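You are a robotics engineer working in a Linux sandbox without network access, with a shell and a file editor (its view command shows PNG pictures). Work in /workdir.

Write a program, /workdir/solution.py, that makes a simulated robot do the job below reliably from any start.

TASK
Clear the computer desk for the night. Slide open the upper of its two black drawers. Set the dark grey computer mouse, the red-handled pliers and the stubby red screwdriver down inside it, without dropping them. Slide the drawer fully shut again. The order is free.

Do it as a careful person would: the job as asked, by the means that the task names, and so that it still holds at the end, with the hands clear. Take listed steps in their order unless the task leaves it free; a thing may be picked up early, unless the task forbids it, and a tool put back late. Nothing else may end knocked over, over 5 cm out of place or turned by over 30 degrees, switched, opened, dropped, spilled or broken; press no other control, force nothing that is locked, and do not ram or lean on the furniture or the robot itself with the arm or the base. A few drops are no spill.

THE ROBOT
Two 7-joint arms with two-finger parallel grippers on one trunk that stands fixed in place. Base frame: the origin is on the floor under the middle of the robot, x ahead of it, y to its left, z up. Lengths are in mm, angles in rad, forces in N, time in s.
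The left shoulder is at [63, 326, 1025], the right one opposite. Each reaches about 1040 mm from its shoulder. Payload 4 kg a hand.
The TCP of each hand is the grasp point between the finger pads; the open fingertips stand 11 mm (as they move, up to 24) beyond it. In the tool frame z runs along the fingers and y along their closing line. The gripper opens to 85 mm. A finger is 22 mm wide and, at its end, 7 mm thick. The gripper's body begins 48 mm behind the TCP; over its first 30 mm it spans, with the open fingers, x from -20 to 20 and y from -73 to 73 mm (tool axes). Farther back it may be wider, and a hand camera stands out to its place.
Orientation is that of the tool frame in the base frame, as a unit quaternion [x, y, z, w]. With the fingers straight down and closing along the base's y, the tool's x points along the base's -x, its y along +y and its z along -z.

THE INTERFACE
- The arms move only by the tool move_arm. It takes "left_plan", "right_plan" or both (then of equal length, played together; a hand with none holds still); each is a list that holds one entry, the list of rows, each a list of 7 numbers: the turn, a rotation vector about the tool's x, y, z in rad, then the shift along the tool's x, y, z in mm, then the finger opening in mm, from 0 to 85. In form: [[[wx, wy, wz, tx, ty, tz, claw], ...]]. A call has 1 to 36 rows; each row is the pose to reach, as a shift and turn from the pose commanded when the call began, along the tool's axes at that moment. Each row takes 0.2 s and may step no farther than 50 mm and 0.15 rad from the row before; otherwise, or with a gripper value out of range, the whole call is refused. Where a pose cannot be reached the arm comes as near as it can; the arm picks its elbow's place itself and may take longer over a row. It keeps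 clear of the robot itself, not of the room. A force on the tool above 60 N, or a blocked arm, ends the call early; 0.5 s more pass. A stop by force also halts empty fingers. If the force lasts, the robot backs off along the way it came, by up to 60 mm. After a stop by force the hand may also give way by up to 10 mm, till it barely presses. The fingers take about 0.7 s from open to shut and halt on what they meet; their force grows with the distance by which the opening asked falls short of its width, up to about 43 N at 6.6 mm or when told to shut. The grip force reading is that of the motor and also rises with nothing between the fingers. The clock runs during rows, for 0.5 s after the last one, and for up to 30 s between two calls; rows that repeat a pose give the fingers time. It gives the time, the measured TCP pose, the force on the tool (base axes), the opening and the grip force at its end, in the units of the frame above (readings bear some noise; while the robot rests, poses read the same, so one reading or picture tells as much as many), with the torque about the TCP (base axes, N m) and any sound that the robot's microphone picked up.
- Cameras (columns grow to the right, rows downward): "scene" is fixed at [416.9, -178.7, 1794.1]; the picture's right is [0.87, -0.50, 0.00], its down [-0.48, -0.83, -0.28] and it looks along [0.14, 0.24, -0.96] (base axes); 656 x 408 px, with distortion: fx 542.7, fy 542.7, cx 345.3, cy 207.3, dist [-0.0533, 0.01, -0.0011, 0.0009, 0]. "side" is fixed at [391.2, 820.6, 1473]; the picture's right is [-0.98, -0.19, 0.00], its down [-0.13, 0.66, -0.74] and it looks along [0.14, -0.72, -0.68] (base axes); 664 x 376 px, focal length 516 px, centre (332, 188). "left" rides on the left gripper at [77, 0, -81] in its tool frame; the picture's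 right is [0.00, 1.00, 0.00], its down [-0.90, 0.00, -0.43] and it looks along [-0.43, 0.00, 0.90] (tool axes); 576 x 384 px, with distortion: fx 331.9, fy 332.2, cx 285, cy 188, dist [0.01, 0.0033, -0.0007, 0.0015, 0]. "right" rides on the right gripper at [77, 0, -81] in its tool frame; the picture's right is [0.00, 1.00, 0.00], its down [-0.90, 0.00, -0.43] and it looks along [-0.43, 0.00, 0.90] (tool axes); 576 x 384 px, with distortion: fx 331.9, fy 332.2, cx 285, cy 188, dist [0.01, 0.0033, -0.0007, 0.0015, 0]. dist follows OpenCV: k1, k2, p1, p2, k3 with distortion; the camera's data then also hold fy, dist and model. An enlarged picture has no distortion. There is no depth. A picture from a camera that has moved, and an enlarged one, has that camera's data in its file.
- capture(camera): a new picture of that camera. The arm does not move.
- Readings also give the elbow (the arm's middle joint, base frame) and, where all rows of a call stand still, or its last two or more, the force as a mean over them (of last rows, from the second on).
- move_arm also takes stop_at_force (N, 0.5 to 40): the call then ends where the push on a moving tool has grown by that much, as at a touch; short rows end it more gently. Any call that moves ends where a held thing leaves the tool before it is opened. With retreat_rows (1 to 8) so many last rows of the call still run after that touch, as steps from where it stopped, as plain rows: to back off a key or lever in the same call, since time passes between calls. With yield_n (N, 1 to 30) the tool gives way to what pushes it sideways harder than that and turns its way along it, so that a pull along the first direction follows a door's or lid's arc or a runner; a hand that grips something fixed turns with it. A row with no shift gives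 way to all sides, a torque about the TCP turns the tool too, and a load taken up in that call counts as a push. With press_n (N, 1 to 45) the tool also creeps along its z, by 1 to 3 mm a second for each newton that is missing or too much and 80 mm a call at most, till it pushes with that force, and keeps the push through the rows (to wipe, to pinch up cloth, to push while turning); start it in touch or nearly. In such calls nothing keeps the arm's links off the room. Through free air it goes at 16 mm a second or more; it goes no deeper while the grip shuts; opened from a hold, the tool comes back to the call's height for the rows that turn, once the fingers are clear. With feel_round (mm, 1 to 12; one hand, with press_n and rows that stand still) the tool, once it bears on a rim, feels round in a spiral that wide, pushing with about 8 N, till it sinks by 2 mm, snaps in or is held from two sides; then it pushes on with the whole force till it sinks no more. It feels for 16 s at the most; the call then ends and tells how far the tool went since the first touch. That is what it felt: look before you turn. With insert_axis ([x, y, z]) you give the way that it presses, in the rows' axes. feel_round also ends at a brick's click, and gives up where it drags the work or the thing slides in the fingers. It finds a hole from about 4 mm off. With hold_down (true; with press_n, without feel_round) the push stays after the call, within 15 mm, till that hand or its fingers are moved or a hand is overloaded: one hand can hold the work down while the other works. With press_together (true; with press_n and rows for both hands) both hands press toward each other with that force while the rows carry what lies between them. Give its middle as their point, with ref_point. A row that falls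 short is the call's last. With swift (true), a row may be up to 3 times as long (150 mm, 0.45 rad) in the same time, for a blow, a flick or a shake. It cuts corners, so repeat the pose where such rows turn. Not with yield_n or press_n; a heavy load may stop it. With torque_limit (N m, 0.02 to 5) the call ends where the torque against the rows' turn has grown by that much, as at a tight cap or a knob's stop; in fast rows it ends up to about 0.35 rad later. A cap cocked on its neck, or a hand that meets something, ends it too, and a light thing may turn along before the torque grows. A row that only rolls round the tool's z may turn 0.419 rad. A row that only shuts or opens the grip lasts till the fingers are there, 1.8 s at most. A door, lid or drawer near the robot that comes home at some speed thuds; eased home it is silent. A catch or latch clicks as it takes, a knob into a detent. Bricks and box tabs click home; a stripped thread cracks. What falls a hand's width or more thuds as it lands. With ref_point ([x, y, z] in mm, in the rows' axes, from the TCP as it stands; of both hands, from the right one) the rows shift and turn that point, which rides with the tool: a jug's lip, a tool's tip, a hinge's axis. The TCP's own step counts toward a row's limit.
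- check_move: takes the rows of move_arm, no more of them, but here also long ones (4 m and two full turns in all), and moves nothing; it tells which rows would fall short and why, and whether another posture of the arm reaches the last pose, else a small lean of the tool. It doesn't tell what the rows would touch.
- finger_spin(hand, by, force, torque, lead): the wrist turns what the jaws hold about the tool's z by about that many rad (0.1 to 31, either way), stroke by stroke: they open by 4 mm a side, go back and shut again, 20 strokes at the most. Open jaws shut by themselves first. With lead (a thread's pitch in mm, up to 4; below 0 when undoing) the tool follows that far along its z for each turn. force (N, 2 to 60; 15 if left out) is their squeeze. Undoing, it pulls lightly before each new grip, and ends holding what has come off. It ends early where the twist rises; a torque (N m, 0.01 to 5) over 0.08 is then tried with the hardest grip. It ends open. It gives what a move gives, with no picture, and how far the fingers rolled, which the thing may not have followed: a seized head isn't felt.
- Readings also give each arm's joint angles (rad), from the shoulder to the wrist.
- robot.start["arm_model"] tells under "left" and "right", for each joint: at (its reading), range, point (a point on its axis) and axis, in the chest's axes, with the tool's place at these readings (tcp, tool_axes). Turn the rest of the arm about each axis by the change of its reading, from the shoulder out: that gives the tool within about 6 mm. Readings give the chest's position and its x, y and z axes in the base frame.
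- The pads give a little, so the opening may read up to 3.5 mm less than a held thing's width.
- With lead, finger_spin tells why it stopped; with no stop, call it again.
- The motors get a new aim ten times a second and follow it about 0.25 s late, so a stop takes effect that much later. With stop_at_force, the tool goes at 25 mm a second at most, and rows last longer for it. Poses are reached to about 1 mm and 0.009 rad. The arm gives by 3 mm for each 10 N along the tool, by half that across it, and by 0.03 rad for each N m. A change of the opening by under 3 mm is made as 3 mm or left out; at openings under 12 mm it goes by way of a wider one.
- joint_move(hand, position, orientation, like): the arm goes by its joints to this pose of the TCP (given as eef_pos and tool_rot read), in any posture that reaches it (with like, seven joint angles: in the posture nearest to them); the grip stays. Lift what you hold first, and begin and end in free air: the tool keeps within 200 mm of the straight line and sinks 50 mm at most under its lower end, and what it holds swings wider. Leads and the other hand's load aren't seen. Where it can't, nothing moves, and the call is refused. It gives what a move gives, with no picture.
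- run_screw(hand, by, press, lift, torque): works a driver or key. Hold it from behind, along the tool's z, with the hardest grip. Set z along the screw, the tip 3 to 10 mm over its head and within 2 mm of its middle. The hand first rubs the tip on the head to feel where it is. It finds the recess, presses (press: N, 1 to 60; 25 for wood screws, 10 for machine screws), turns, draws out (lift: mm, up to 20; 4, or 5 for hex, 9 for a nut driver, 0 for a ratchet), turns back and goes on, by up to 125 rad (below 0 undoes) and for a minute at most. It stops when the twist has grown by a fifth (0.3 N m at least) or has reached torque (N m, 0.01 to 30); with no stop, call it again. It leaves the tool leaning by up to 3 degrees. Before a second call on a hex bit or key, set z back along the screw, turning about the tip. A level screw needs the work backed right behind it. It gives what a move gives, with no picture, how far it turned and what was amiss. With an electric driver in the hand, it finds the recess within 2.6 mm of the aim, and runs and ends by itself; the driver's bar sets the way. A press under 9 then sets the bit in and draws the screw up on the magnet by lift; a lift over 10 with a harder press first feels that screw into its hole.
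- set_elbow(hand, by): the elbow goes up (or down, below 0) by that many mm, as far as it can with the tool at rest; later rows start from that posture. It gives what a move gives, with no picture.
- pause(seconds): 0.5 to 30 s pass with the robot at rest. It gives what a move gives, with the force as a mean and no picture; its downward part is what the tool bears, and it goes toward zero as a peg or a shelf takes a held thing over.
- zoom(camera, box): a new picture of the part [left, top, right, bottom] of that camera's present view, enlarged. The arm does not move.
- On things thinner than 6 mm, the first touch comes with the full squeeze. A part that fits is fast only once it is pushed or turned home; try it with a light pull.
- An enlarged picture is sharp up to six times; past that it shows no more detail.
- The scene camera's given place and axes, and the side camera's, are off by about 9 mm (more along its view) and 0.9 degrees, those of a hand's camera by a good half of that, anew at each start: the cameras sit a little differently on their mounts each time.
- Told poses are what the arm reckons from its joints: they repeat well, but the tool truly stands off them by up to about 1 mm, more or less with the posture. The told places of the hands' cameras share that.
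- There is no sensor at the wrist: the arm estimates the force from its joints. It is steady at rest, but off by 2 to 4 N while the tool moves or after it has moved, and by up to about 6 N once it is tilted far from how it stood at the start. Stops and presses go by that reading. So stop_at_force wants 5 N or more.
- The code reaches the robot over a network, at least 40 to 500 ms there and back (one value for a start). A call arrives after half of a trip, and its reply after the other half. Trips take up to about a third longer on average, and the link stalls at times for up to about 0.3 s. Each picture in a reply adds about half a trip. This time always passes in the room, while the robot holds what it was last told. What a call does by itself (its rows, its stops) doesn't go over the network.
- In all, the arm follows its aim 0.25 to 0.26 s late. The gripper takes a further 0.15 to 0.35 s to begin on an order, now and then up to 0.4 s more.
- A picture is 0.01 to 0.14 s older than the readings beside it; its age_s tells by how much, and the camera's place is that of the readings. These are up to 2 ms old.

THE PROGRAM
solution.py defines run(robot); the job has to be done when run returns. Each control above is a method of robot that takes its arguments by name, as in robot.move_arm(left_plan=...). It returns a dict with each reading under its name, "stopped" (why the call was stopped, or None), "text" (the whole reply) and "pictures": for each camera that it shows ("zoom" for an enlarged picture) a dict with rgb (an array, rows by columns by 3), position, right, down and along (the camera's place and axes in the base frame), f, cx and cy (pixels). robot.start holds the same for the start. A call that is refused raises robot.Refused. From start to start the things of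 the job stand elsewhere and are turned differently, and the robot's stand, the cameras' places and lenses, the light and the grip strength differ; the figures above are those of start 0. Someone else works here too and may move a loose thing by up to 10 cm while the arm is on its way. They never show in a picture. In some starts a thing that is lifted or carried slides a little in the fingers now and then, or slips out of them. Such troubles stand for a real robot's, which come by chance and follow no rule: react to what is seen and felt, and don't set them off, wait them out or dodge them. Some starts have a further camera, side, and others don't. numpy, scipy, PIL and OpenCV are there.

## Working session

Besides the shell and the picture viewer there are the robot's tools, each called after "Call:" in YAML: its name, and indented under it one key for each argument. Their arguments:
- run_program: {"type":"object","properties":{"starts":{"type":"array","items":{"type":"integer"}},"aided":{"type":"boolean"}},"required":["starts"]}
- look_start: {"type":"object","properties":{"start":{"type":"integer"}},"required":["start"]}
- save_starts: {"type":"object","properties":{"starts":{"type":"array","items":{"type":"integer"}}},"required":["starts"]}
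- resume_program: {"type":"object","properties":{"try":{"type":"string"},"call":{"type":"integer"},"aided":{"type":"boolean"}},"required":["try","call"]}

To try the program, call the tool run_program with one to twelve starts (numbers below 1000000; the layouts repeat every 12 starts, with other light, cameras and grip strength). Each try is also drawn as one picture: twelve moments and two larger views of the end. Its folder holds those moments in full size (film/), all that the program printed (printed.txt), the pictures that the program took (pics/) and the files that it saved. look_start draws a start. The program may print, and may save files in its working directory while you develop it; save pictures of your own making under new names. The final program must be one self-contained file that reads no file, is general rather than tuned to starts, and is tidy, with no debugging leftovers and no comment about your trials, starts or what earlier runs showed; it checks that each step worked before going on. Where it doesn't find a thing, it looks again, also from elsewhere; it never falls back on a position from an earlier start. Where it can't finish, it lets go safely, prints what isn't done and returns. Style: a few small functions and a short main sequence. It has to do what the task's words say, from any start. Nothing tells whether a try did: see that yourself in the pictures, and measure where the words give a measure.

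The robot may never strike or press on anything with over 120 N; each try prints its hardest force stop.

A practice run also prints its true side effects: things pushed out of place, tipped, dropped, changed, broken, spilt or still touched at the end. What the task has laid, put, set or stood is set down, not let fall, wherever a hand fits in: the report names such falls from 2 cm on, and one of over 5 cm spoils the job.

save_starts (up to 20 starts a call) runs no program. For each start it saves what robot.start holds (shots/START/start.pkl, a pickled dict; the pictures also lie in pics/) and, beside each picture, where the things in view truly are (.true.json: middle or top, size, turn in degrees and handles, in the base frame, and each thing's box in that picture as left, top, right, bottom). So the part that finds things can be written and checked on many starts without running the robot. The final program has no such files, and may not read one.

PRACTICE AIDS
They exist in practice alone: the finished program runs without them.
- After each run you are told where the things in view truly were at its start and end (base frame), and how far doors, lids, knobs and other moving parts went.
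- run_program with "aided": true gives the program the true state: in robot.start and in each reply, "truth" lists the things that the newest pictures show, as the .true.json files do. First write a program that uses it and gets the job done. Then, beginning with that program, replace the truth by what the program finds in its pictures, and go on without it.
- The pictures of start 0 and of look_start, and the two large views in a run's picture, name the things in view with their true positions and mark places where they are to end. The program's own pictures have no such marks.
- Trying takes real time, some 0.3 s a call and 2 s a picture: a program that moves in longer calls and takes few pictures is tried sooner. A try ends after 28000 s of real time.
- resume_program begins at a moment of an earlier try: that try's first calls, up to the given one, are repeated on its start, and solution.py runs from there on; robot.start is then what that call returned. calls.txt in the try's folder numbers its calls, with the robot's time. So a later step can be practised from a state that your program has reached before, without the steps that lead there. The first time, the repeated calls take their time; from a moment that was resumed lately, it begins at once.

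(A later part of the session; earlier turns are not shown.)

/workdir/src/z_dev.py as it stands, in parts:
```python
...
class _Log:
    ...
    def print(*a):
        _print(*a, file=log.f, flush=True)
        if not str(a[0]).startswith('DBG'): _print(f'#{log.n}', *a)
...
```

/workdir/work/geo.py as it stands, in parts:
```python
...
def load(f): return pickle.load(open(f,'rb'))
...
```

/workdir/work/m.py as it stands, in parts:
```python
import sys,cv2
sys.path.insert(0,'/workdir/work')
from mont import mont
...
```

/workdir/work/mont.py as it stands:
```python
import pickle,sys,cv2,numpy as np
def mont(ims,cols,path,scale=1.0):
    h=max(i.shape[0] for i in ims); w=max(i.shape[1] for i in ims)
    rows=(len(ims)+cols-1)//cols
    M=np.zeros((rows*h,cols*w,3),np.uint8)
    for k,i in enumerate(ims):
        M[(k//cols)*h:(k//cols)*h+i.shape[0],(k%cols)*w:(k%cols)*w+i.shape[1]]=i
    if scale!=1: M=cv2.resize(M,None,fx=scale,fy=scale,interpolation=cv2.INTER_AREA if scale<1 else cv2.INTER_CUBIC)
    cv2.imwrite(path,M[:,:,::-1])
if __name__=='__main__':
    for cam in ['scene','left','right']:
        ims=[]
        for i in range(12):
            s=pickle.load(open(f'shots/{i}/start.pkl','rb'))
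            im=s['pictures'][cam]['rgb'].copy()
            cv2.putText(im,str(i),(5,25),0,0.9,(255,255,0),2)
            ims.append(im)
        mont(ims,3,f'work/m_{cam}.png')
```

Call:
run_program:
  starts: [1,3,7,8,9,10]
  aided: true

```text
start 1: the program ran to its end; ended at 301 s after 178 calls; force stops 0; side effects: none; picture: runs/009_start1/film.png
truly, at the start (base frame, mm): desk upper drawer middle [952.0, 45.0, 542.0], slid to 0.0 (shut 0.0, open 362.0); computer mouse middle [870.0, -30.0, 770.0], turned 0.0 degrees; pliers middle [886.0, 76.0, 762.0], turned 0.0 degrees; stubby screwdriver middle [918.0, -133.0, 769.0], turned -169.0 degrees; keyboard enter key middle [924.0, 311.0, 774.0], slid to -0.0 (shut 0.0, open 3.0); computer keyboard middle [913.0, 363.0, 765.0], turned -92.0 degrees
truly, at the end (base frame, mm): desk upper drawer middle [952.0, 45.0, 542.0], slid to 0.0 (shut 0.0, open 362.0); computer mouse middle [1069.0, 140.0, 487.0], turned 38.0 degrees; pliers middle [1016.0, 53.0, 492.0], turned -27.0 degrees; stubby screwdriver middle [1107.0, 60.0, 486.0], turned 179.0 degrees
truly, parts that move: desk upper drawer slides from 0 (shut) to 362 (open) mm: 0 at the start, 0 to 345.3 on the way, 0 at the end; keyboard enter key slides from 0 (shut) to 3 (open) mm: -0 at the start, -0 to -0 on the way, -0 at the end; pliers' moving handle turns from 0 (shut) to 25 (open) degrees: -0 at the start, -0 to 0.1 on the way, 0.1 at the end; desk lower drawer slides from 0 (shut) to 362 (open) mm: 0 at the start, 0 to 0 on the way, 0 at the end
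#178 Done.
#178 cpu 9

start 3: the program ran to its end; ended at 570 s after 251 calls; force stops 0; side effects: none; picture: runs/009_start3/film.png
truly, at the start (base frame, mm): desk upper drawer middle [952.0, -5.0, 542.0], slid to 0.0 (shut 0.0, open 362.0); computer mouse middle [870.0, -80.0, 770.0], turned 0.0 degrees; pliers middle [886.0, 26.0, 762.0], turned 0.0 degrees; stubby screwdriver middle [982.0, -172.0, 769.0], turned 78.0 degrees
truly, at the end (base frame, mm): desk upper drawer middle [952.0, -5.0, 542.0], slid to 0.3 (shut 0.0, open 362.0); computer mouse middle [1114.0, -42.0, 495.0], turned 1.0 degrees; pliers middle [1110.0, 92.0, 482.0], turned 13.0 degrees; stubby screwdriver middle [984.0, -172.0, 769.0], turned 62.0 degrees
truly, parts that move: desk upper drawer slides from 0 (shut) to 362 (open) mm: 0 at the start, 0 to 342.2 on the way, 0.3 at the end; pliers' moving handle turns from 0 (shut) to 25 (open) degrees: -0 at the start, -0 to -0 on the way, -0 at the end; desk lower drawer slides from 0 (shut) to 362 (open) mm: 0 at the start, 0 to 0 on the way, 0 at the end; keyboard enter key slides from 0 (shut) to 3 (open) mm: -0 at the start, -0 to -0 on the way, -0 at the end
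#100 stow: missed the screwdriver
#115 stow: missed the screwdriver
#130 stow: missed the screwdriver
#145 stow: missed the screwdriver
#159 stow: something is in the way at the screwdriver
#173 stow: something is in the way at the screwdriver
#220 shut_drawer: the drawer is still ajar
#234 shut_drawer: the drawer is still ajar
#248 shut_drawer: the drawer is still ajar
#251 Not done: put the screwdriver into the drawer; shut the drawer
#251 cpu 16

start 7: the program ran to its end; ended at 294 s after 475 calls; force stops 0; side effects: none; picture: runs/009_start7/film.png
truly, at the start (base frame, mm): desk upper drawer middle [641.0, 634.0, 542.0], slid to 0.0 (shut 0.0, open 362.0); computer mouse middle [637.0, 523.0, 770.0], turned 45.0 degrees; pliers middle [847.0, 602.0, 759.0], turned -153.0 degrees; stubby screwdriver middle [700.0, 474.0, 769.0], turned 45.0 degrees; keyboard enter key middle [433.0, 803.0, 774.0], slid to -0.0 (shut 0.0, open 3.0); loose cable tie middle [580.0, 550.0, 754.0]; computer keyboard middle [389.0, 832.0, 765.0], turned -47.0 degrees; loose data lead middle [512.0, 843.0, 778.0]; loose cable tie middle [645.0, 680.0, 754.0]; mouse mat middle [664.0, 551.0, 751.0], turned 45.0 degrees; loose cable tie middle [675.0, 636.0, 754.0]; video plug middle [542.0, 876.0, 758.0], turned 15.0 degrees
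truly, at the end (base frame, mm): desk upper drawer middle [641.0, 634.0, 542.0], slid to 0.0 (shut 0.0, open 362.0); computer mouse middle [654.0, 540.0, 495.0], turned 90.0 degrees; pliers middle [847.0, 602.0, 759.0], turned -153.0 degrees; stubby screwdriver middle [608.0, 682.0, 499.0], turned 45.0 degrees; loose cable tie middle [580.0, 550.0, 754.0]; mouse mat middle [664.0, 551.0, 751.0], turned 45.0 degrees; loose cable tie middle [675.0, 636.0, 754.0]; loose cable tie middle [645.0, 680.0, 754.0]; keyboard enter key middle [433.0, 803.0, 774.0], slid to -0.0 (shut 0.0, open 3.0); loose data lead middle [512.0, 843.0, 778.0]; computer keyboard middle [389.0, 832.0, 765.0], turned -47.0 degrees; pliers' moving handle middle [840.0, 659.0, 759.0], turned to 0.0 degrees (shut 0.0, open 25.0); video plug middle [542.0, 876.0, 758.0], turned 15.0 degrees
truly, parts that move: desk upper drawer slides from 0 (shut) to 362 (open) mm: 0 at the start, 0 to 298.8 on the way, 0 at the end; keyboard enter key slides from 0 (shut) to 3 (open) mm: -0 at the start, -0 to -0 on the way, -0 at the end; pliers' moving handle turns from 0 (shut) to 25 (open) degrees: -0 at the start, -0 to -0 on the way, 0 at the end; desk lower drawer slides from 0 (shut) to 362 (open) mm: 0 at the start, 0 to 0 on the way, 0 at the end
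#69 stow: found no way to move the pliers
#108 stow: found no way to move the pliers
#147 stow: found no way to move the pliers
#212 stow: found no way to move the screwdriver
#313 stow: found no way to move the pliers
#376 stow: found no way to move the pliers
#439 stow: found no way to move the pliers
#475 Not done: put the pliers into the drawer
#475 cpu 35

start 8: the program ran to its end; ended at 315 s after 195 calls; force stops 0; side effects: none; picture: runs/009_start8/film.png
truly, at the start (base frame, mm): desk upper drawer middle [952.0, 45.0, 542.0], slid to 0.0 (shut 0.0, open 362.0); computer mouse middle [870.0, -30.0, 770.0], turned 0.0 degrees; pliers middle [886.0, 76.0, 762.0], turned 0.0 degrees; stubby screwdriver middle [957.0, -115.0, 769.0], turned -28.0 degrees
truly, at the end (base frame, mm): desk upper drawer middle [952.0, 45.0, 542.0], slid to 0.0 (shut 0.0, open 362.0); computer mouse middle [1067.0, 145.0, 487.0], turned 36.0 degrees; pliers middle [1006.0, 65.0, 492.0], turned -37.0 degrees; stubby screwdriver middle [1174.0, 75.0, 486.0], turned 21.0 degrees
truly, parts that move: desk upper drawer slides from 0 (shut) to 362 (open) mm: 0 at the start, 0 to 344.8 on the way, 0 at the end; pliers' moving handle turns from 0 (shut) to 25 (open) degrees: -0 at the start, -0 to 0.3 on the way, 0.1 at the end; desk lower drawer slides from 0 (shut) to 362 (open) mm: 0 at the start, 0 to 0 on the way, 0 at the end; keyboard enter key slides from 0 (shut) to 3 (open) mm: -0 at the start, -0 to -0 on the way, -0 at the end; monitor power button slides from 0 (shut) to 3 (open) mm: -0 at the start, -0 to -0 on the way, -0 at the end
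#195 Done.
#195 cpu 9

start 9: the program ran to its end; ended at 409 s after 260 calls; force stops 0; side effects: none; picture: runs/009_start9/film.png
truly, at the start (base frame, mm): desk upper drawer middle [952.0, 95.0, 542.0], slid to 0.0 (shut 0.0, open 362.0); computer mouse middle [870.0, 20.0, 770.0], turned 0.0 degrees; pliers middle [886.0, 126.0, 762.0], turned 0.0 degrees; stubby screwdriver middle [929.0, -68.0, 769.0], turned -92.0 degrees
truly, at the end (base frame, mm): desk upper drawer middle [952.0, 95.0, 542.0], slid to 0.2 (shut 0.0, open 362.0); computer mouse middle [1112.0, 13.0, 495.0], turned -37.0 degrees; pliers middle [1113.0, 206.0, 479.0], turned 25.0 degrees; stubby screwdriver middle [924.0, -70.0, 769.0], turned -79.0 degrees
truly, parts that move: desk upper drawer slides from 0 (shut) to 362 (open) mm: 0 at the start, 0 to 350.7 on the way, 0.2 at the end; pliers' moving handle turns from 0 (shut) to 25 (open) degrees: -0 at the start, -0 to -0 on the way, 0 at the end; desk lower drawer slides from 0 (shut) to 362 (open) mm: 0 at the start, 0 to 0 on the way, 0 at the end; keyboard enter key slides from 0 (shut) to 3 (open) mm: -0 at the start, -0 to -0 on the way, -0 at the end
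#98 stow: missed the screwdriver
#115 stow: stopped in row 3 (right hand): the held thing left the tool; the commanded pose is now the measured one
#160 stow: the screwdriver has moved
#169 stow: the screwdriver has moved
#186 stow: missed the screwdriver
#229 stow: missed the screwdriver
#260 Not done: put the screwdriver into the drawer
#260 cpu 19

start 10: the program ran to its end; ended at 383 s after 185 calls; force stops 0; side effects: none; picture: runs/009_start10/film.png
truly, at the start (base frame, mm): desk upper drawer middle [902.0, 45.0, 542.0], slid to 0.0 (shut 0.0, open 362.0); computer mouse middle [820.0, -30.0, 770.0], turned 0.0 degrees; pliers middle [836.0, 76.0, 762.0], turned 0.0 degrees; stubby screwdriver middle [862.0, -121.0, 769.0], turned -83.0 degrees; loose cable tie middle [799.0, 29.0, 754.0]; pliers' moving handle middle [817.0, 21.0, 764.0], turned to -0.0 degrees (shut 0.0, open 25.0); keyboard enter key middle [874.0, 311.0, 774.0], slid to -0.0 (shut 0.0, open 3.0)
truly, at the end (base frame, mm): desk upper drawer middle [902.0, 45.0, 542.0], slid to 0.2 (shut 0.0, open 362.0); computer mouse middle [1026.0, 131.0, 487.0], turned 20.0 degrees; pliers middle [976.0, 40.0, 492.0], turned -23.0 degrees; stubby screwdriver middle [862.0, -121.0, 769.0], turned -83.0 degrees
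truly, parts that move: desk upper drawer slides from 0 (shut) to 362 (open) mm: 0 at the start, 0 to 340.4 on the way, 0.2 at the end; pliers' moving handle turns from 0 (shut) to 25 (open) degrees: -0 at the start, -0 to 0.1 on the way, -0 at the end; keyboard enter key slides from 0 (shut) to 3 (open) mm: -0 at the start, -0 to -0 on the way, -0 at the end; desk lower drawer slides from 0 (shut) to 362 (open) mm: 0 at the start, 0 to 0 on the way, 0 at the end; monitor power button slides from 0 (shut) to 3 (open) mm: -0 at the start, -0 to -0 on the way, -0 at the end
#90 stow: the screwdriver has moved
#96 stow: the screwdriver has moved
#102 stow: the screwdriver has moved
#111 stow: the screwdriver has moved
#120 stow: the screwdriver has moved
#126 stow: the screwdriver has moved
#154 shut_drawer: the drawer is still ajar
#168 shut_drawer: the drawer is still ajar
#182 shut_drawer: the drawer is still ajar
#185 Not done: put the screwdriver into the drawer; shut the drawer
#185 cpu 14
```

```bash
cd /workdir; for s in 1 3 9 10; do echo "== $s"; grep -v '^  #' runs/009_start$s/log.txt | grep -E 'screw|opening|slid|touch|handle|unconf|set down' | cut -c1-150 | head -32; done
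```

```text
== 1
DBG handle [783.27  41.99   0.01] 0.7491566051136364 0.8689708113670349
DBG on desk screwdriver [ 924.51 -132.65    3.35] 0.5404962257102683
DBG touch [-0.21 -0.77 -0.96]
DBG slid 140.52386451893994 14.8
DBG slid 349.5536199244533 15.8
DBG on desk screwdriver [ 927.93 -134.15    3.29] 0.5560996797349718
DBG set down 14.695047199141698 17.6
DBG on desk screwdriver [ 927.93 -133.79    3.31] 0.5332903332180448
DBG set down 0.9166485284474106 53.6
DBG on desk screwdriver [ 934.01 -141.94    3.23] 0.5426341162787544
DBG plan screwdriver right 0.8396017632871154 35 [-0.67  0.   -0.74] [[  0.67  -0.    -0.74]
DBG relocate screwdriver [ 922.96 -134.72    3.32] 0.9521280218053747
DBG relocate screwdriver [ 921.71 -134.72    3.35] 0.9636437451397931
DBG set down -0.2859456197837176 36.0
DBG in drawer screwdriver [766.73  49.13   3.18] 0.6248950251826534
DBG slid 142.71505198833728 15.8
DBG touch [ 0.71  0.76 10.78]
DBG slid 9.685675657946206 14.8
DBG opening -0.13812094123335542 0.860776424407959
== 3
DBG handle [780.37  -2.9    0.02] 0.650003837816643 0.8280059695243835
DBG on desk screwdriver [ 978.61 -169.09    1.36] 0.6716129868118851
DBG touch [-0.44 -0.58  3.13]
DBG slid 136.4304372370398 14.8
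DBG slid 342.3769117833094 16.0
DBG on desk screwdriver [ 982.27 -172.03    1.56] 0.6498175020571109
DBG set down 9.218672763469613 22.0
DBG on desk screwdriver [ 972.55 -173.31    1.57] 0.7382888087519893
DBG set down 12.84092180729698 53.6
DBG on desk screwdriver [ 980.47 -170.17    1.43] 0.655082208138925
DBG plan screwdriver right 4.640040774302288 6 [ 0.26 -0.65 -0.72] [[ -0.08   0.25  -0.97]
DBG relocate screwdriver [ 978.58 -174.43    1.44] 0.6903415962501809
DBG relocate screwdriver [ 979.83 -175.38    1.51] 0.5993706738507306
stow: missed the screwdriver
DBG on desk screwdriver [ 978.97 -169.45    1.26] 0.6714741742169416
DBG plan screwdriver right 4.454090513792417 6 [ 0.45 -0.56 -0.69] [[ -0.23   0.39  -0.89]
DBG relocate screwdriver [ 977.78 -172.3     1.27] 0.7446881753427012
DBG relocate screwdriver [ 980.1  -175.42    1.4 ] 0.6738179524739584
stow: missed the screwdriver
DBG on desk screwdriver [ 980.05 -168.67    1.18] 0.6863666816993996
DBG plan screwdriver right 4.454090513792421 6 [ 0.45 -0.56 -0.69] [[ -0.23   0.39  -0.89]
DBG relocate screwdriver [ 978.13 -172.34    1.18] 0.7346238030327691
DBG relocate screwdriver [ 977.75 -173.65    1.16] 0.6888962498417607
stow: missed the screwdriver
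DBG on desk screwdriver [ 980.11 -168.95    1.16] 0.6863353164107712
DBG plan screwdriver right 4.454090513792432 6 [ 0.45 -0.56 -0.69] [[ -0.23   0.39  -0.89]
DBG relocate screwdriver [ 978.01 -172.07    1.17] 0.729474526864511
DBG relocate screwdriver [ 978.16 -174.23    1.17] 0.689130217940719
stow: missed the screwdriver
DBG on desk screwdriver [ 979.33 -168.17    1.  ] 0.7018398002341941
DBG plan screwdriver right 3.61714262043662 35 [ 0.71 -0.25 -0.66] [[  0.22   0.67  -0.71]
DBG relocate screwdriver [ 981.4  -168.7     1.17] 0.7908786491111472
== 9
DBG handle [777.48 101.3    0.02] 0.7579200051047585 0.8386738300323486
DBG on desk screwdriver [927.81 -59.75   4.37] 0.712970945570204
DBG touch [-0.2  -0.21  5.51]
DBG slid 139.7343719502796 14.9
DBG slid 349.5688362255737 15.8
DBG on desk screwdriver [927.81 -60.11   4.37] 0.7042739303023727
DBG set down 0.19768665131033458 22.1
DBG on desk screwdriver [928.53 -60.11   4.36] 0.7116403226499204
DBG set down 11.316648528447388 53.5
DBG unconfirmed mouse
DBG on desk screwdriver [928.17 -59.75   4.36] 0.6943615101001881
DBG plan screwdriver right 3.1152442270157743 6 [-0.45  0.36 -0.81] [[  0.05   0.45  -0.89]
DBG relocate screwdriver [928.31 -65.51   4.55] 0.8459819511131004
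DBG relocate screwdriver [928.31 -64.86   4.54] 0.8434921547218606
stow: missed the screwdriver
DBG on desk screwdriver [927.52 -66.17   4.37] 0.6974690048782913
DBG plan screwdriver right 3.1064484350560004 6 [-0.45  0.36 -0.81] [[  0.14   0.43  -0.89]
DBG relocate screwdriver [928.11 -65.1    4.55] 0.8350521370216653
DBG relocate screwdriver [928.47 -64.31   4.57] 0.8519009484185113
DBG on desk screwdriver [917.58 -68.88   4.76] 0.7203775335241247
DBG plan screwdriver left 4.873604641942496 6 [ 0.5   0.58 -0.64] [[   0.05   -0.5    -0.87]
DBG relocate screwdriver [931.02 -66.96   4.46] 0.7567516609474465
stow: the screwdriver has moved
DBG on desk screwdriver [928.85 -23.26   1.16] 0.6695173051622179
DBG plan screwdriver right 2.8229529805545925 35 [ 0.71 -0.22 -0.67] [[  0.22   0.67  -0.71]
DBG relocate screwdriver [924.44 -67.47   4.61] 0.8726059948956525
stow: the screwdriver has moved
DBG on desk screwdriver [923.16 -69.66   4.5 ] 0.7195144935890481
DBG plan screwdriver right 3.2722459762370657 6 [-0.36  0.42 -0.83] [[  0.24   0.27  -0.93]
DBG relocate screwdriver [925.36 -68.71   4.7 ] 0.8676819271511502
DBG relocate screwdriver [926.01 -67.38   4.59] 0.866014975088614
stow: missed the screwdriver
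== 10
DBG handle [734.14  46.88   0.01] 0.7264946446274266 0.7868149280548096
DBG on desk screwdriver [ 866.75 -120.45    4.51] 0.6735370777271412
DBG touch [-0.04  0.44 -0.93]
DBG slid 137.027785347951 14.9
DBG slid 342.56140415791697 15.9
DBG on desk screwdriver [860.95 -85.54   1.77] 0.6727479298909506
DBG set down 12.745204853391499 21.9
DBG on desk screwdriver [ 865.97 -120.81    4.51] 0.6783667670355903
DBG set down 6.3200264141011075 54.0
DBG unconfirmed mouse
DBG on desk screwdriver [870.31 -85.54   1.21] 0.6694968894675926
DBG plan screwdriver right 0.8236204497131759 35 [ 0.63 -0.08 -0.77] [[ -0.31   0.55  -0.78]
DBG relocate screwdriver [ 860.9  -120.07    4.81] 0.9081300806116175
stow: the screwdriver has moved
DBG on desk screwdriver [868.45 -85.18   1.17] 0.6588622905589916
DBG plan screwdriver right 0.6180036913571472 35 [ 0.54 -0.09 -0.83] [[  0.36   0.4   -0.84]
DBG relocate screwdriver [ 860.85 -121.      4.81] 0.9256129794650607
stow: the screwdriver has moved
DBG on desk screwdriver [870.73 -85.9    1.14] 0.6708042003490307
DBG plan screwdriver right 0.6180036913571472 35 [ 0.54 -0.09 -0.83] [[  0.36   0.4   -0.84]
DBG relocate screwdriver [ 860.49 -120.69    4.79] 0.9256202556468822
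stow: the screwdriver has moved
DBG on desk screwdriver [859.45 -85.62   1.89] 0.658248124299226
DBG plan screwdriver left 2.6167824303886476 35 [-0.78 -0.16 -0.61] [[  -0.24   -0.74   -0.63]
DBG relocate screwdriver [ 861.66 -126.04    4.75] 0.733828791865596
stow: the screwdriver has moved
DBG on desk screwdriver [ 866.76 -121.26    4.5 ] 0.6781678376374422
DBG plan screwdriver right 1.708915794614838 35 [-0.5   0.22 -0.84] [[ -0.25   0.43  -0.87]
DBG relocate screwdriver [ 860.91 -121.48    4.8 ] 0.9333227652090567
stow: the screwdriver has moved
DBG on desk screwdriver [859.09 -85.98   1.79] 0.6698309580485026
DBG plan screwdriver right 2.8167607295657717 6 [ 0.1  -0.4  -0.91] [[ -0.05   0.09  -0.99]
```

```bash
cd /workdir && cat > work/show.py <<'EOF'
"""show.py out cols scale run:call ... ; draws the pickled pictures"""
import sys,glob,pickle,cv2,numpy as np
sys.path.insert(0,'/workdir/work')
from mont import mont
ims=[]
for a in sys.argv[4:]:
    r,cs=a.split(':')
    for c in cs.split(','):
        f=glob.glob(f'/workdir/runs/{r}/c{int(c):03d}_*.pkl')[0]
        im=pickle.load(open(f,'rb'))['pic']['rgb'].copy()
        cv2.putText(im,r+':'+c,(3,14),0,0.5,(255,255,0),1); ims.append(im)
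mont(ims,int(sys.argv[2]),sys.argv[1],float(sys.argv[3]))
EOF
for s in 3 9 10; do ls runs/009_start$s/c*.pkl | sed 's/.*\/c//; s/_.*//' | tr '\n' ' '; echo; done; sed -n '/plan screwdriver/,/missed/p' runs/009_start3/log.txt | head -18 | cut -c1-170;  sed -n '/plan screwdriver/,/left the tool/p' runs/009_start9/log.txt | head -40 | grep -v DBG | cut -c1-170; grep -h 'DBG opening' runs/009*/log.txt
```

```text
005 030 036 038 044 046 048 050 056 059 065 067 073 075 077 079 085 088 091 093 103 106 108 118 121 123 133 136 138 148 151 153 162 165 167 176 220 234 248 
005 029 032 034 040 042 044 046 052 055 058 060 066 068 070 072 078 081 089 091 101 106 108 118 160 163 169 172 177 179 189 220 222 232 257 
005 029 035 037 043 045 047 049 055 058 064 066 072 074 076 078 084 087 090 093 096 099 102 105 111 114 120 123 126 129 154 168 182 
DBG plan screwdriver right 4.640040774302288 6 [ 0.26 -0.65 -0.72] [[ -0.08   0.25  -0.97]
 [128.27 -52.36 508.12]]
  #91 capture {'camera': 'right'}
DBG relocate screwdriver [ 978.58 -174.43    1.44] 0.6903415962501809
  #92 move r t=230 p=[926, -164, 828] F=[1.6, -0.6, 3.0] w=85.3 g=0.2 q=[-0.0, 1.2, -0.6, 0.9, 1.0, 0.4, 0.9]   
  #93 capture {'camera': 'right'}
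DBG relocate screwdriver [ 979.83 -175.38    1.51] 0.5993706738507306
  #94 move r t=233 p=[926, -164, 829] F=[1.7, -0.5, 2.8] w=16.8 g=0.1 q=[-0.0, 1.2, -0.6, 0.9, 1.0, 0.4, 0.9]   
  #95 move r t=234 p=[931, -168, 826] F=[0.1, 1.2, 2.0] w=16.8 g=0.1 q=[-0.1, 1.3, -0.7, 0.8, 0.9, 0.5, 1.0]   
  #96 move r t=239 p=[967, -156, 785] F=[2.4, 0.9, 1.4] w=16.8 g=0.0 q=[0.0, 1.5, -0.8, 0.5, 0.9, 0.6, 1.2] {'stop': 8}  
  #97 move r t=241 p=[967, -156, 786] F=[3.6, 1.6, 1.5] w=0.0 g=17.3 q=[-0.0, 1.5, -0.8, 0.5, 0.9, 0.6, 1.2]   
  #98 move r t=243 p=[967, -156, 785] F=[3.0, 2.3, 1.6] w=16.8 g=0.0 q=[-0.0, 1.5, -0.8, 0.5, 0.9, 0.6, 1.2]   
  #99 move r t=244 p=[927, -169, 829] F=[2.3, 1.1, -0.6] w=16.8 g=0.0 q=[-0.1, 1.3, -0.7, 0.9, 0.9, 0.4, 1.0]   
  #100 move r t=247 p=[927, -169, 829] F=[2.4, 0.4, 0.0] w=85.3 g=0.1 q=[-0.1, 1.3, -0.7, 0.9, 0.9, 0.4, 1.0]   
stow: missed the screwdriver
DBG plan screwdriver right 4.454090513792417 6 [ 0.45 -0.56 -0.69] [[ -0.23   0.39  -0.89]
 [124.94 -34.3  507.86]]
  #106 capture {'camera': 'right'}
 [152.66  18.22 505.  ]]
  #89 capture {'camera': 'right'}
  #90 move r t=184 p=[890, -119, 835] F=[-1.7, -1.4, 0.5] w=85.1 g=0.1 q=[0.0, 1.3, -0.6, 0.6, 0.2, 0.8, 1.4]   
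  #91 capture {'camera': 'right'}
  #92 move r t=187 p=[890, -119, 836] F=[-1.5, -1.3, 0.4] w=17.2 g=0.0 q=[0.0, 1.3, -0.6, 0.6, 0.2, 0.8, 1.4]   
  #93 move r t=188 p=[892, -117, 831] F=[-0.1, -1.3, -0.8] w=17.2 g=0.0 q=[0.0, 1.3, -0.6, 0.6, 0.2, 0.8, 1.4]   
  #94 move r t=193 p=[915, -94, 786] F=[-0.8, -1.6, 1.2] w=17.2 g=0.1 q=[0.1, 1.5, -0.6, 0.2, 0.2, 0.9, 1.4] {'stop': 8}  
  #95 move r t=194 p=[915, -94, 786] F=[-0.4, 0.0, 2.2] w=0.0 g=19.5 q=[0.1, 1.5, -0.6, 0.2, 0.2, 1.0, 1.4]   
  #96 move r t=196 p=[915, -94, 786] F=[-0.3, 0.1, 1.9] w=16.8 g=0.0 q=[0.1, 1.5, -0.6, 0.2, 0.2, 1.0, 1.4]   
  #97 move r t=198 p=[890, -118, 836] F=[-1.3, -1.1, 0.6] w=16.8 g=0.1 q=[0.0, 1.3, -0.6, 0.6, 0.2, 0.8, 1.4]   
  #98 move r t=200 p=[890, -118, 836] F=[-2.0, -0.7, 1.0] w=85.1 g=0.1 q=[0.0, 1.3, -0.6, 0.6, 0.2, 0.8, 1.4]   
stow: missed the screwdriver
  #100 move r t=204 p=[589, 55, 1042] F=[-0.6, -1.1, 1.1] w=85.1 g=0.2 q=[1.6, 0.7, 1.2, 1.6, -0.3, 0.5, -0.6]   
  #101 capture {'camera': 'right'}
  #102 check right hand would fall short: row 4 (row 4: joint 4 at its end (1 is at the shoulder); short by 52.0 mm and 0.07 rad; another posture of the arm reaches the l
  #103 check right hand would fall short: row 4 (row 4: joint 4 at its end (1 is at the shoulder); short by 52.0 mm and 0.07 rad; another posture of the arm reaches the l
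  #105 move r t=210 p=[846, -134, 892] F=[-0.7, -0.2, 0.8] w=85.1 g=0.0 q=[0.0, 1.0, -0.3, 1.0, 0.1, 0.6, 1.2]   
 [146.13  -0.39 505.  ]]
  #106 capture {'camera': 'right'}
  #107 move r t=212 p=[891, -119, 838] F=[-0.6, -0.5, 0.1] w=85.1 g=0.1 q=[0.0, 1.3, -0.4, 0.6, 0.1, 0.8, 1.4]   
  #108 capture {'camera': 'right'}
  #109 move r t=215 p=[890, -118, 836] F=[-1.1, -1.4, 0.4] w=17.2 g=0.0 q=[0.0, 1.3, -0.4, 0.6, 0.1, 0.8, 1.4]   
  #110 move r t=216 p=[893, -116, 831] F=[0.0, 0.2, 0.6] w=17.2 g=0.1 q=[0.0, 1.3, -0.5, 0.5, 0.1, 0.9, 1.5]   
  #111 move r t=221 p=[917, -96, 788] F=[-2.3, -0.9, 1.4] w=17.2 g=0.0 q=[0.1, 1.5, -0.4, 0.1, 0.1, 1.0, 1.5] {'stop': 8}  
  #112 move r t=223 p=[916, -96, 786] F=[-0.9, 0.1, 0.3] w=5.6 g=23.8 q=[0.1, 1.5, -0.4, 0.0, 0.1, 1.1, 1.5]   
  #113 move r t=224 p=[915, -96, 840] F=[-0.5, -0.3, -0.3] w=0.0 g=18.9 q=[0.1, 1.5, -0.4, 0.0, 0.1, 1.1, 1.4]  stopped in row 3 (right hand): the held thing left the too
 [ 135.88 -107.85  508.3 ]]
  #160 capture {'camera': 'left'}
stow: the screwdriver has moved
  #162 move l t=262 p=[589, 56, 1040] F=[-2.5, 0.7, -1.4] w=85.1 g=0.1 q=[1.6, 0.6, 1.3, 1.9, -0.4, 0.3, -0.3]   
  #163 capture {'camera': 'left'}
DBG opening -0.13812094123335542 0.860776424407959
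DBG opening 4.191645196111575 0.8204964399337769
DBG opening 4.191645196111575 0.8145231604576111
DBG opening 4.401622649961703 0.8306306600570679
DBG opening 8.16741895294816 0.8588249683380127
DBG opening 7.593323101685302 0.8536298274993896
DBG opening 7.7690176583225075 0.8604737520217896
DBG opening 0.9505581775559253 0.8186525106430054
DBG opening -0.18818591776096644 0.8902126550674438
DBG opening 0.5165966949382039 0.8424772024154663
```

```bash
cd /workdir && python3 work/show.py work/v.png 3 0.85 009_start3:88,91,93 009_start9:81,89,91 009_start10:87,90,93
```

```text
(no output)
```

View /workdir/work/v.png

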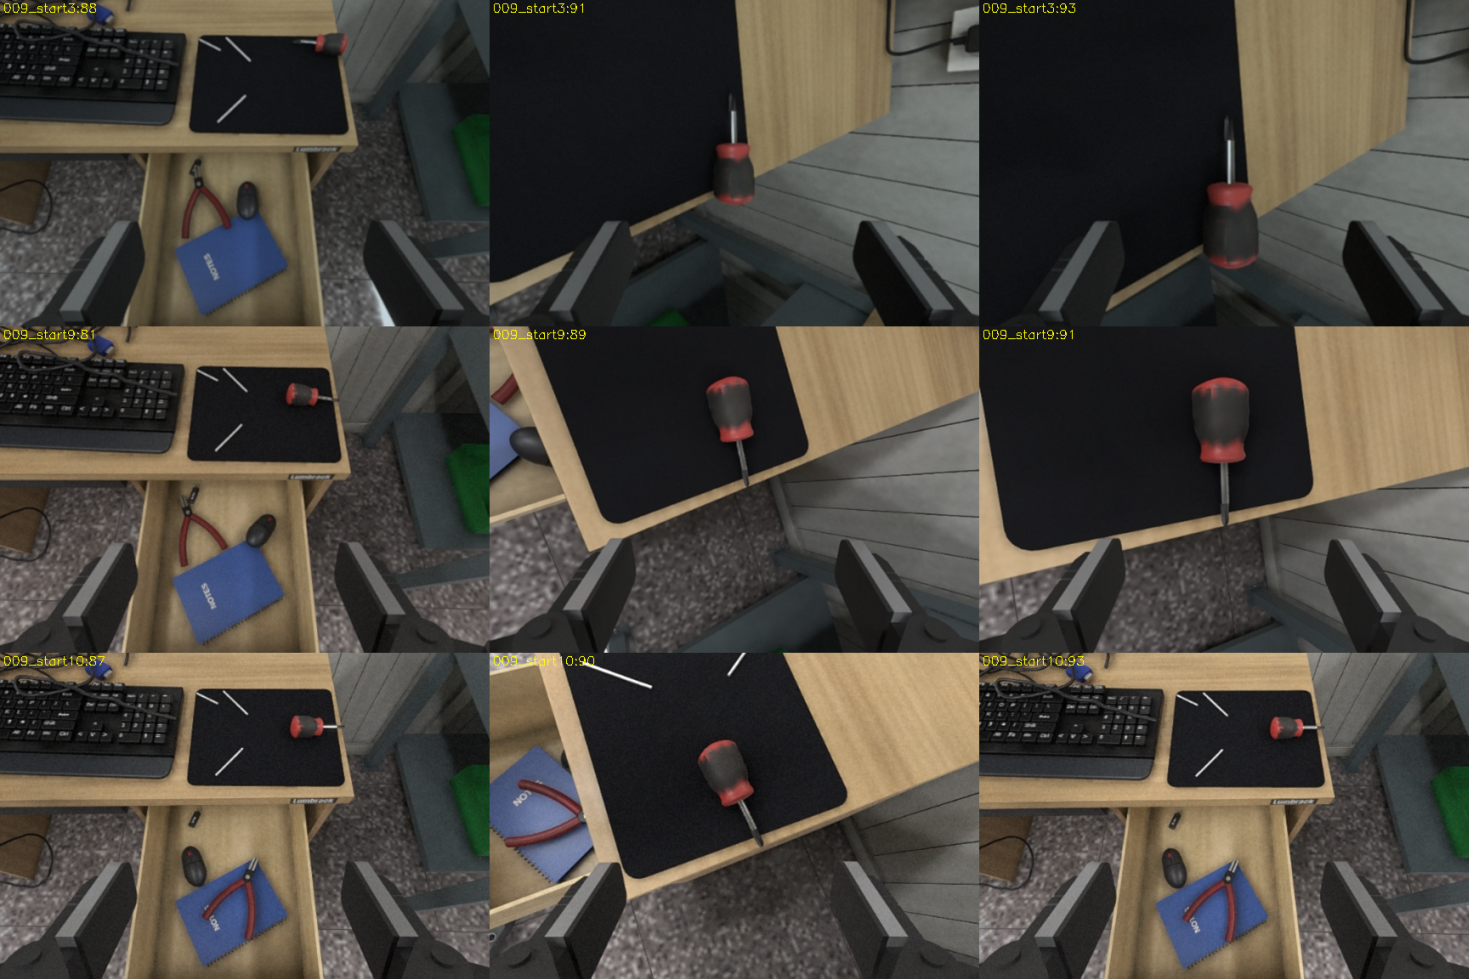

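```bash
cd /workdir && grep -v '^  #' runs/009_start7/log.txt | head -14 | cut -c1-150; grep check runs/009_start7/log.txt | head -40 | cut -c1-250 | awk 'NR%6==1'; echo; grep -n -B7 -A3 'DBG slid' runs/009_start1/log.txt | sed -n '12,42p' | cut -c1-150; python3 - <<'EOF'
import pickle
h=pickle.load(open('/workdir/runs/009_start9/hist.pkl','rb'))
for n,side,r in h:
    if n in (94,95,111,112,113): print(n,[t for t in r['truth'] if 'screw' in t['name']])
EOF
```

```text
DBG mount [array([-6.45,  3.25, 13.54]), array([0.01, 3.  , 0.56])]
DBG desk [510.   494.3    0.78] 0.704020569964153
DBG handle [518.23 518.79   0.81] 0.7451629638671875 0.8213470578193665
DBG on desk mouse [632.64 526.8    0.87] 0.7717202504475912
DBG on desk pliers [796.42 612.71   3.63] 0.4782869219779968
DBG on desk screwdriver [703.04 484.3    0.75] 0.6641023423936632
DBG touch [-0.5   0.7  -0.28]
DBG slid 139.68192735881968 14.8
DBG slid 302.13242317104755 16.1
DBG on desk mouse [635.64 526.32   0.81] 0.7858223915100098
DBG on desk pliers [798.56 610.23   3.59] 0.605583667755127
DBG on desk screwdriver [820.59 604.26   3.97] 0.6252313984764947
stow: found no way to move the pliers
DBG on desk mouse [635.23 526.04   0.81] 0.7885135014851888
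  #34 check left hand would fall short: row 1, 2, 3, 4 (row 1: joint 1 at its end (1 is at the shoulder); short by 49.0 mm and 0.052 rad; another posture of the arm reaches the last pose)
  #40 check left hand would fall short: row 1, 2, 3, 4 (row 1: joint 1 at its end (1 is at the shoulder); short by 49.0 mm and 0.052 rad; another posture of the arm reaches the last pose)
  #46 check left hand would fall short: row 1, 2, 3, 4 (row 1: joint 1 at its end (1 is at the shoulder); short by 30.0 mm and 0.035 rad; another posture of the arm reaches the last pose)
  #52 check left hand would fall short: row 1, 2, 3, 4 (row 1: joint 1 at its end (1 is at the shoulder); short by 30.0 mm and 0.035 rad; another posture of the arm reaches the last pose)
  #58 check left hand would fall short: row 1, 2, 3, 4 (row 1: joint 1 at its end (1 is at the shoulder); short by 11.0 mm and 0.017 rad; another posture of the arm reaches the last pose)
  #64 check left hand would fall short: row 1, 2, 3, 4 (row 1: joint 1 at its end (1 is at the shoulder); short by 11.0 mm and 0.017 rad; another posture of the arm reaches the last pose)
  #73 check left hand would fall short: row 1, 2, 3, 4 (row 1: joint 1 at its end (1 is at the shoulder); short by 6.0 mm and 0.017 rad; another posture of the arm reaches the last pose)

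22-  #17 move l t=50 p=[578, 40, 800] F=[3.7, 0.7, -1.8] w=85.3 g=0.1 q=[1.2, 1.3, 0.3, 2.0, -1.0, -1.3, -1.8]   
23-  #18 move l t=58 p=[673, 42, 800] F=[-2.6, -0.2, -1.0] w=85.3 g=0.1 q=[0.8, 1.5, 1.8, 0.8, 1.5, -1.8, -1.6]   
24-  #19 move l t=59 p=[674, 41, 769] F=[1.0, 0.8, -1.3] w=85.3 g=0.1 q=[0.8, 1.5, 1.7, 0.8, 1.5, -1.7, -1.6]   
25-  #20 move l t=61 p=[674, 40, 770] F=[0.9, 0.6, -1.0] w=42.5 g=0.0 q=[0.8, 1.5, 1.7, 0.8, 1.5, -1.7, -1.6]   
26-  #21 move l t=66 p=[674, 41, 713] F=[-0.8, -0.5, 0.7] w=42.5 g=0.1 q=[0.8, 1.6, 1.7, 0.8, 1.4, -1.7, -1.6] {'stop': 8}  
27-  #22 move l t=68 p=[674, 41, 714] F=[-3.4, -2.4, 1.9] w=15.8 g=29.9 q=[0.8, 1.6, 1.7, 0.8, 1.4, -1.7, -1.6]   
28-  #23 move l t=71 p=[465, 37, 714] F=[5.0, -6.0, 1.4] w=15.8 g=29.9 q=[1.3, 1.6, 1.7, 1.7, 1.5, -1.7, -1.2] {'yiel': 10}  
29:DBG slid 349.5536199244533 15.8
30-  #24 move l t=74 p=[464, 37, 714] F=[0.3, -1.7, 0.1] w=41.8 g=0.1 q=[1.3, 1.6, 1.7, 1.7, 1.5, -1.7, -1.2]   
31-  #25 move l t=75 p=[466, 40, 769] F=[-0.9, 0.3, -2.1] w=41.8 g=0.1 q=[1.3, 1.5, 1.7, 1.7, 1.6, -1.7, -1.2]   
32-  #26 move l t=77 p=[465, 40, 768] F=[-0.2, 1.0, -1.7] w=85.3 g=0.1 q=[1.3, 1.5, 1.7, 1.7, 1.6, -1.7, -1.2]   
--
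171-  #149 move r t=228 p=[595, -1, 1040] F=[-2.0, 5.6, 0.8] w=85.0 g=0.1 q=[1.4, 0.5, 0.9, 1.7, 0.4, 0.4, -1.1]   
172-  #150 capture {'camera': 'right'}
173-  #152 move r t=233 p=[465, 7, 768] F=[-1.3, 3.6, 1.2] w=85.0 g=0.0 q=[0.5, 0.9, -0.4, 1.5, 0.4, 0.8, 0.6]   
174-  #153 move r t=235 p=[465, 7, 768] F=[-0.9, 2.4, 0.9] w=41.8 g=0.1 q=[0.5, 0.9, -0.4, 1.5, 0.4, 0.8, 0.6]   
175-  #154 move r t=240 p=[465, 8, 714] F=[-3.1, 3.2, 1.7] w=41.8 g=0.0 q=[0.5, 1.0, -0.3, 1.6, 0.4, 0.7, 0.6] {'stop': 8}  
176-  #155 move r t=242 p=[465, 8, 714] F=[-4.0, 2.8, 1.4] w=15.8 g=30.1 q=[0.5, 1.0, -0.3, 1.6, 0.4, 0.7, 0.6]   
177-  #156 move r t=246 p=[672, 12, 714] F=[-4.2, 7.0, 1.2] w=15.8 g=29.6 q=[0.4, 1.3, -0.4, 0.6, 0.4, 1.3, 1.0] {'yiel': 10}  
178:DBG slid 142.71505198833728 15.8
179-  #157 move r t=248 p=[672, 12, 714] F=[-1.5, 3.6, 0.8] w=41.8 g=0.0 q=[0.4, 1.3, -0.4, 0.6, 0.4, 1.3, 1.0]   
180-  #158 move r t=249 p=[675, 9, 770] F=[-0.9, 3.2, -1.3] w=41.8 g=0.0 q=[0.4, 1.3, -0.4, 0.6, 0.4, 1.3, 1.0]   
181-  #159 move r t=251 p=[675, 9, 770] F=[-0.9, 2.8, -1.0] w=85.3 g=0.1 q=[0.4, 1.3, -0.4, 0.6, 0.4, 1.3, 1.0]   
--
185-  #164 move r t=264 p=[580, 38, 592] F=[0.0, 4.1, 4.6] w=39.2 g=0.0 q=[1.3, 1.8, 0.4, 1.3, -1.4, -1.1, 1.5]   
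186-  #165 move r t=269 p=[646, 41, 587] F=[-2.9, 2.9, 5.2] w=39.6 g=1.4 q=[1.2, 1.9, 0.4, 1.2, -1.3, -1.1, 1.5] {'stop': 7}  
187-DBG touch [ 0.71  0.76 10.78]
188-  #166 move r t=270 p=[644, 41, 586] F=[0.0, 3.1, 4.5] w=39.2 g=0.1 q=[1.2, 1.9, 0.4, 1.2, -1.3, -1.1, 1.5]   
189-  #167 move r t=272 p=[644, 41, 588] F=[-0.2, 2.6, 6.7] w=14.8 g=29.7 q=[1.2, 1.9, 0.4, 1.2, -1.3, -1.1, 1.5]   
190-  #168 move r t=275 p=[775, 44, 588] F=[1.1, 6.3, 5.3] w=14.8 g=29.9 q=[0.9, 2.0, 0.5, 0.7, -1.3, -0.9, 1.8] {'yiel': 10}  ['heard: click']
191-  #169 move r t=276 p=[777, 44, 588] F=[0.0, 3.7, 4.5] w=14.8 g=29.7 q=[0.9, 2.0, 0.5, 0.7, -1.3, -0.9, 1.8] {'stop': 25} stopped in row 6 (right 
94 [{'name': 'stubby screwdriver', 'centre': [929.0, -68.0, 769.0], 'size': [95.0, 36.0, 33.0], 'yaw': -92.0, 'tilt': 0, 'foot_top_z': [753.0, 786.0], 'handles': [[930.0, -42.0, 769.0]]}]
95 [{'name': 'stubby screwdriver', 'centre': [929.0, -69.0, 769.0], 'size': [95.0, 36.0, 33.0], 'yaw': -93.0, 'tilt': 5, 'foot_top_z': [749.0, 790.0], 'handles': [[930.0, -43.0, 771.0]]}]
111 [{'name': 'stubby screwdriver', 'centre': [929.0, -67.0, 769.0], 'size': [95.0, 36.0, 33.0], 'yaw': -92.0, 'tilt': 0, 'foot_top_z': [753.0, 786.0], 'handles': [[930.0, -41.0, 769.0]]}]
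112 [{'name': 'stubby screwdriver', 'centre': [929.0, -68.0, 770.0], 'size': [95.0, 36.0, 33.0], 'yaw': -93.0, 'tilt': 1, 'foot_top_z': [753.0, 786.0], 'handles': [[930.0, -42.0, 769.0]]}]
113 [{'name': 'stubby screwdriver', 'centre': [924.0, -70.0, 769.0], 'size': [95.0, 36.0, 33.0], 'yaw': -89.0, 'tilt': 22, 'foot_top_z': [747.0, 792.0], 'handles': [[923.0, -44.0, 769.0]]}]
```

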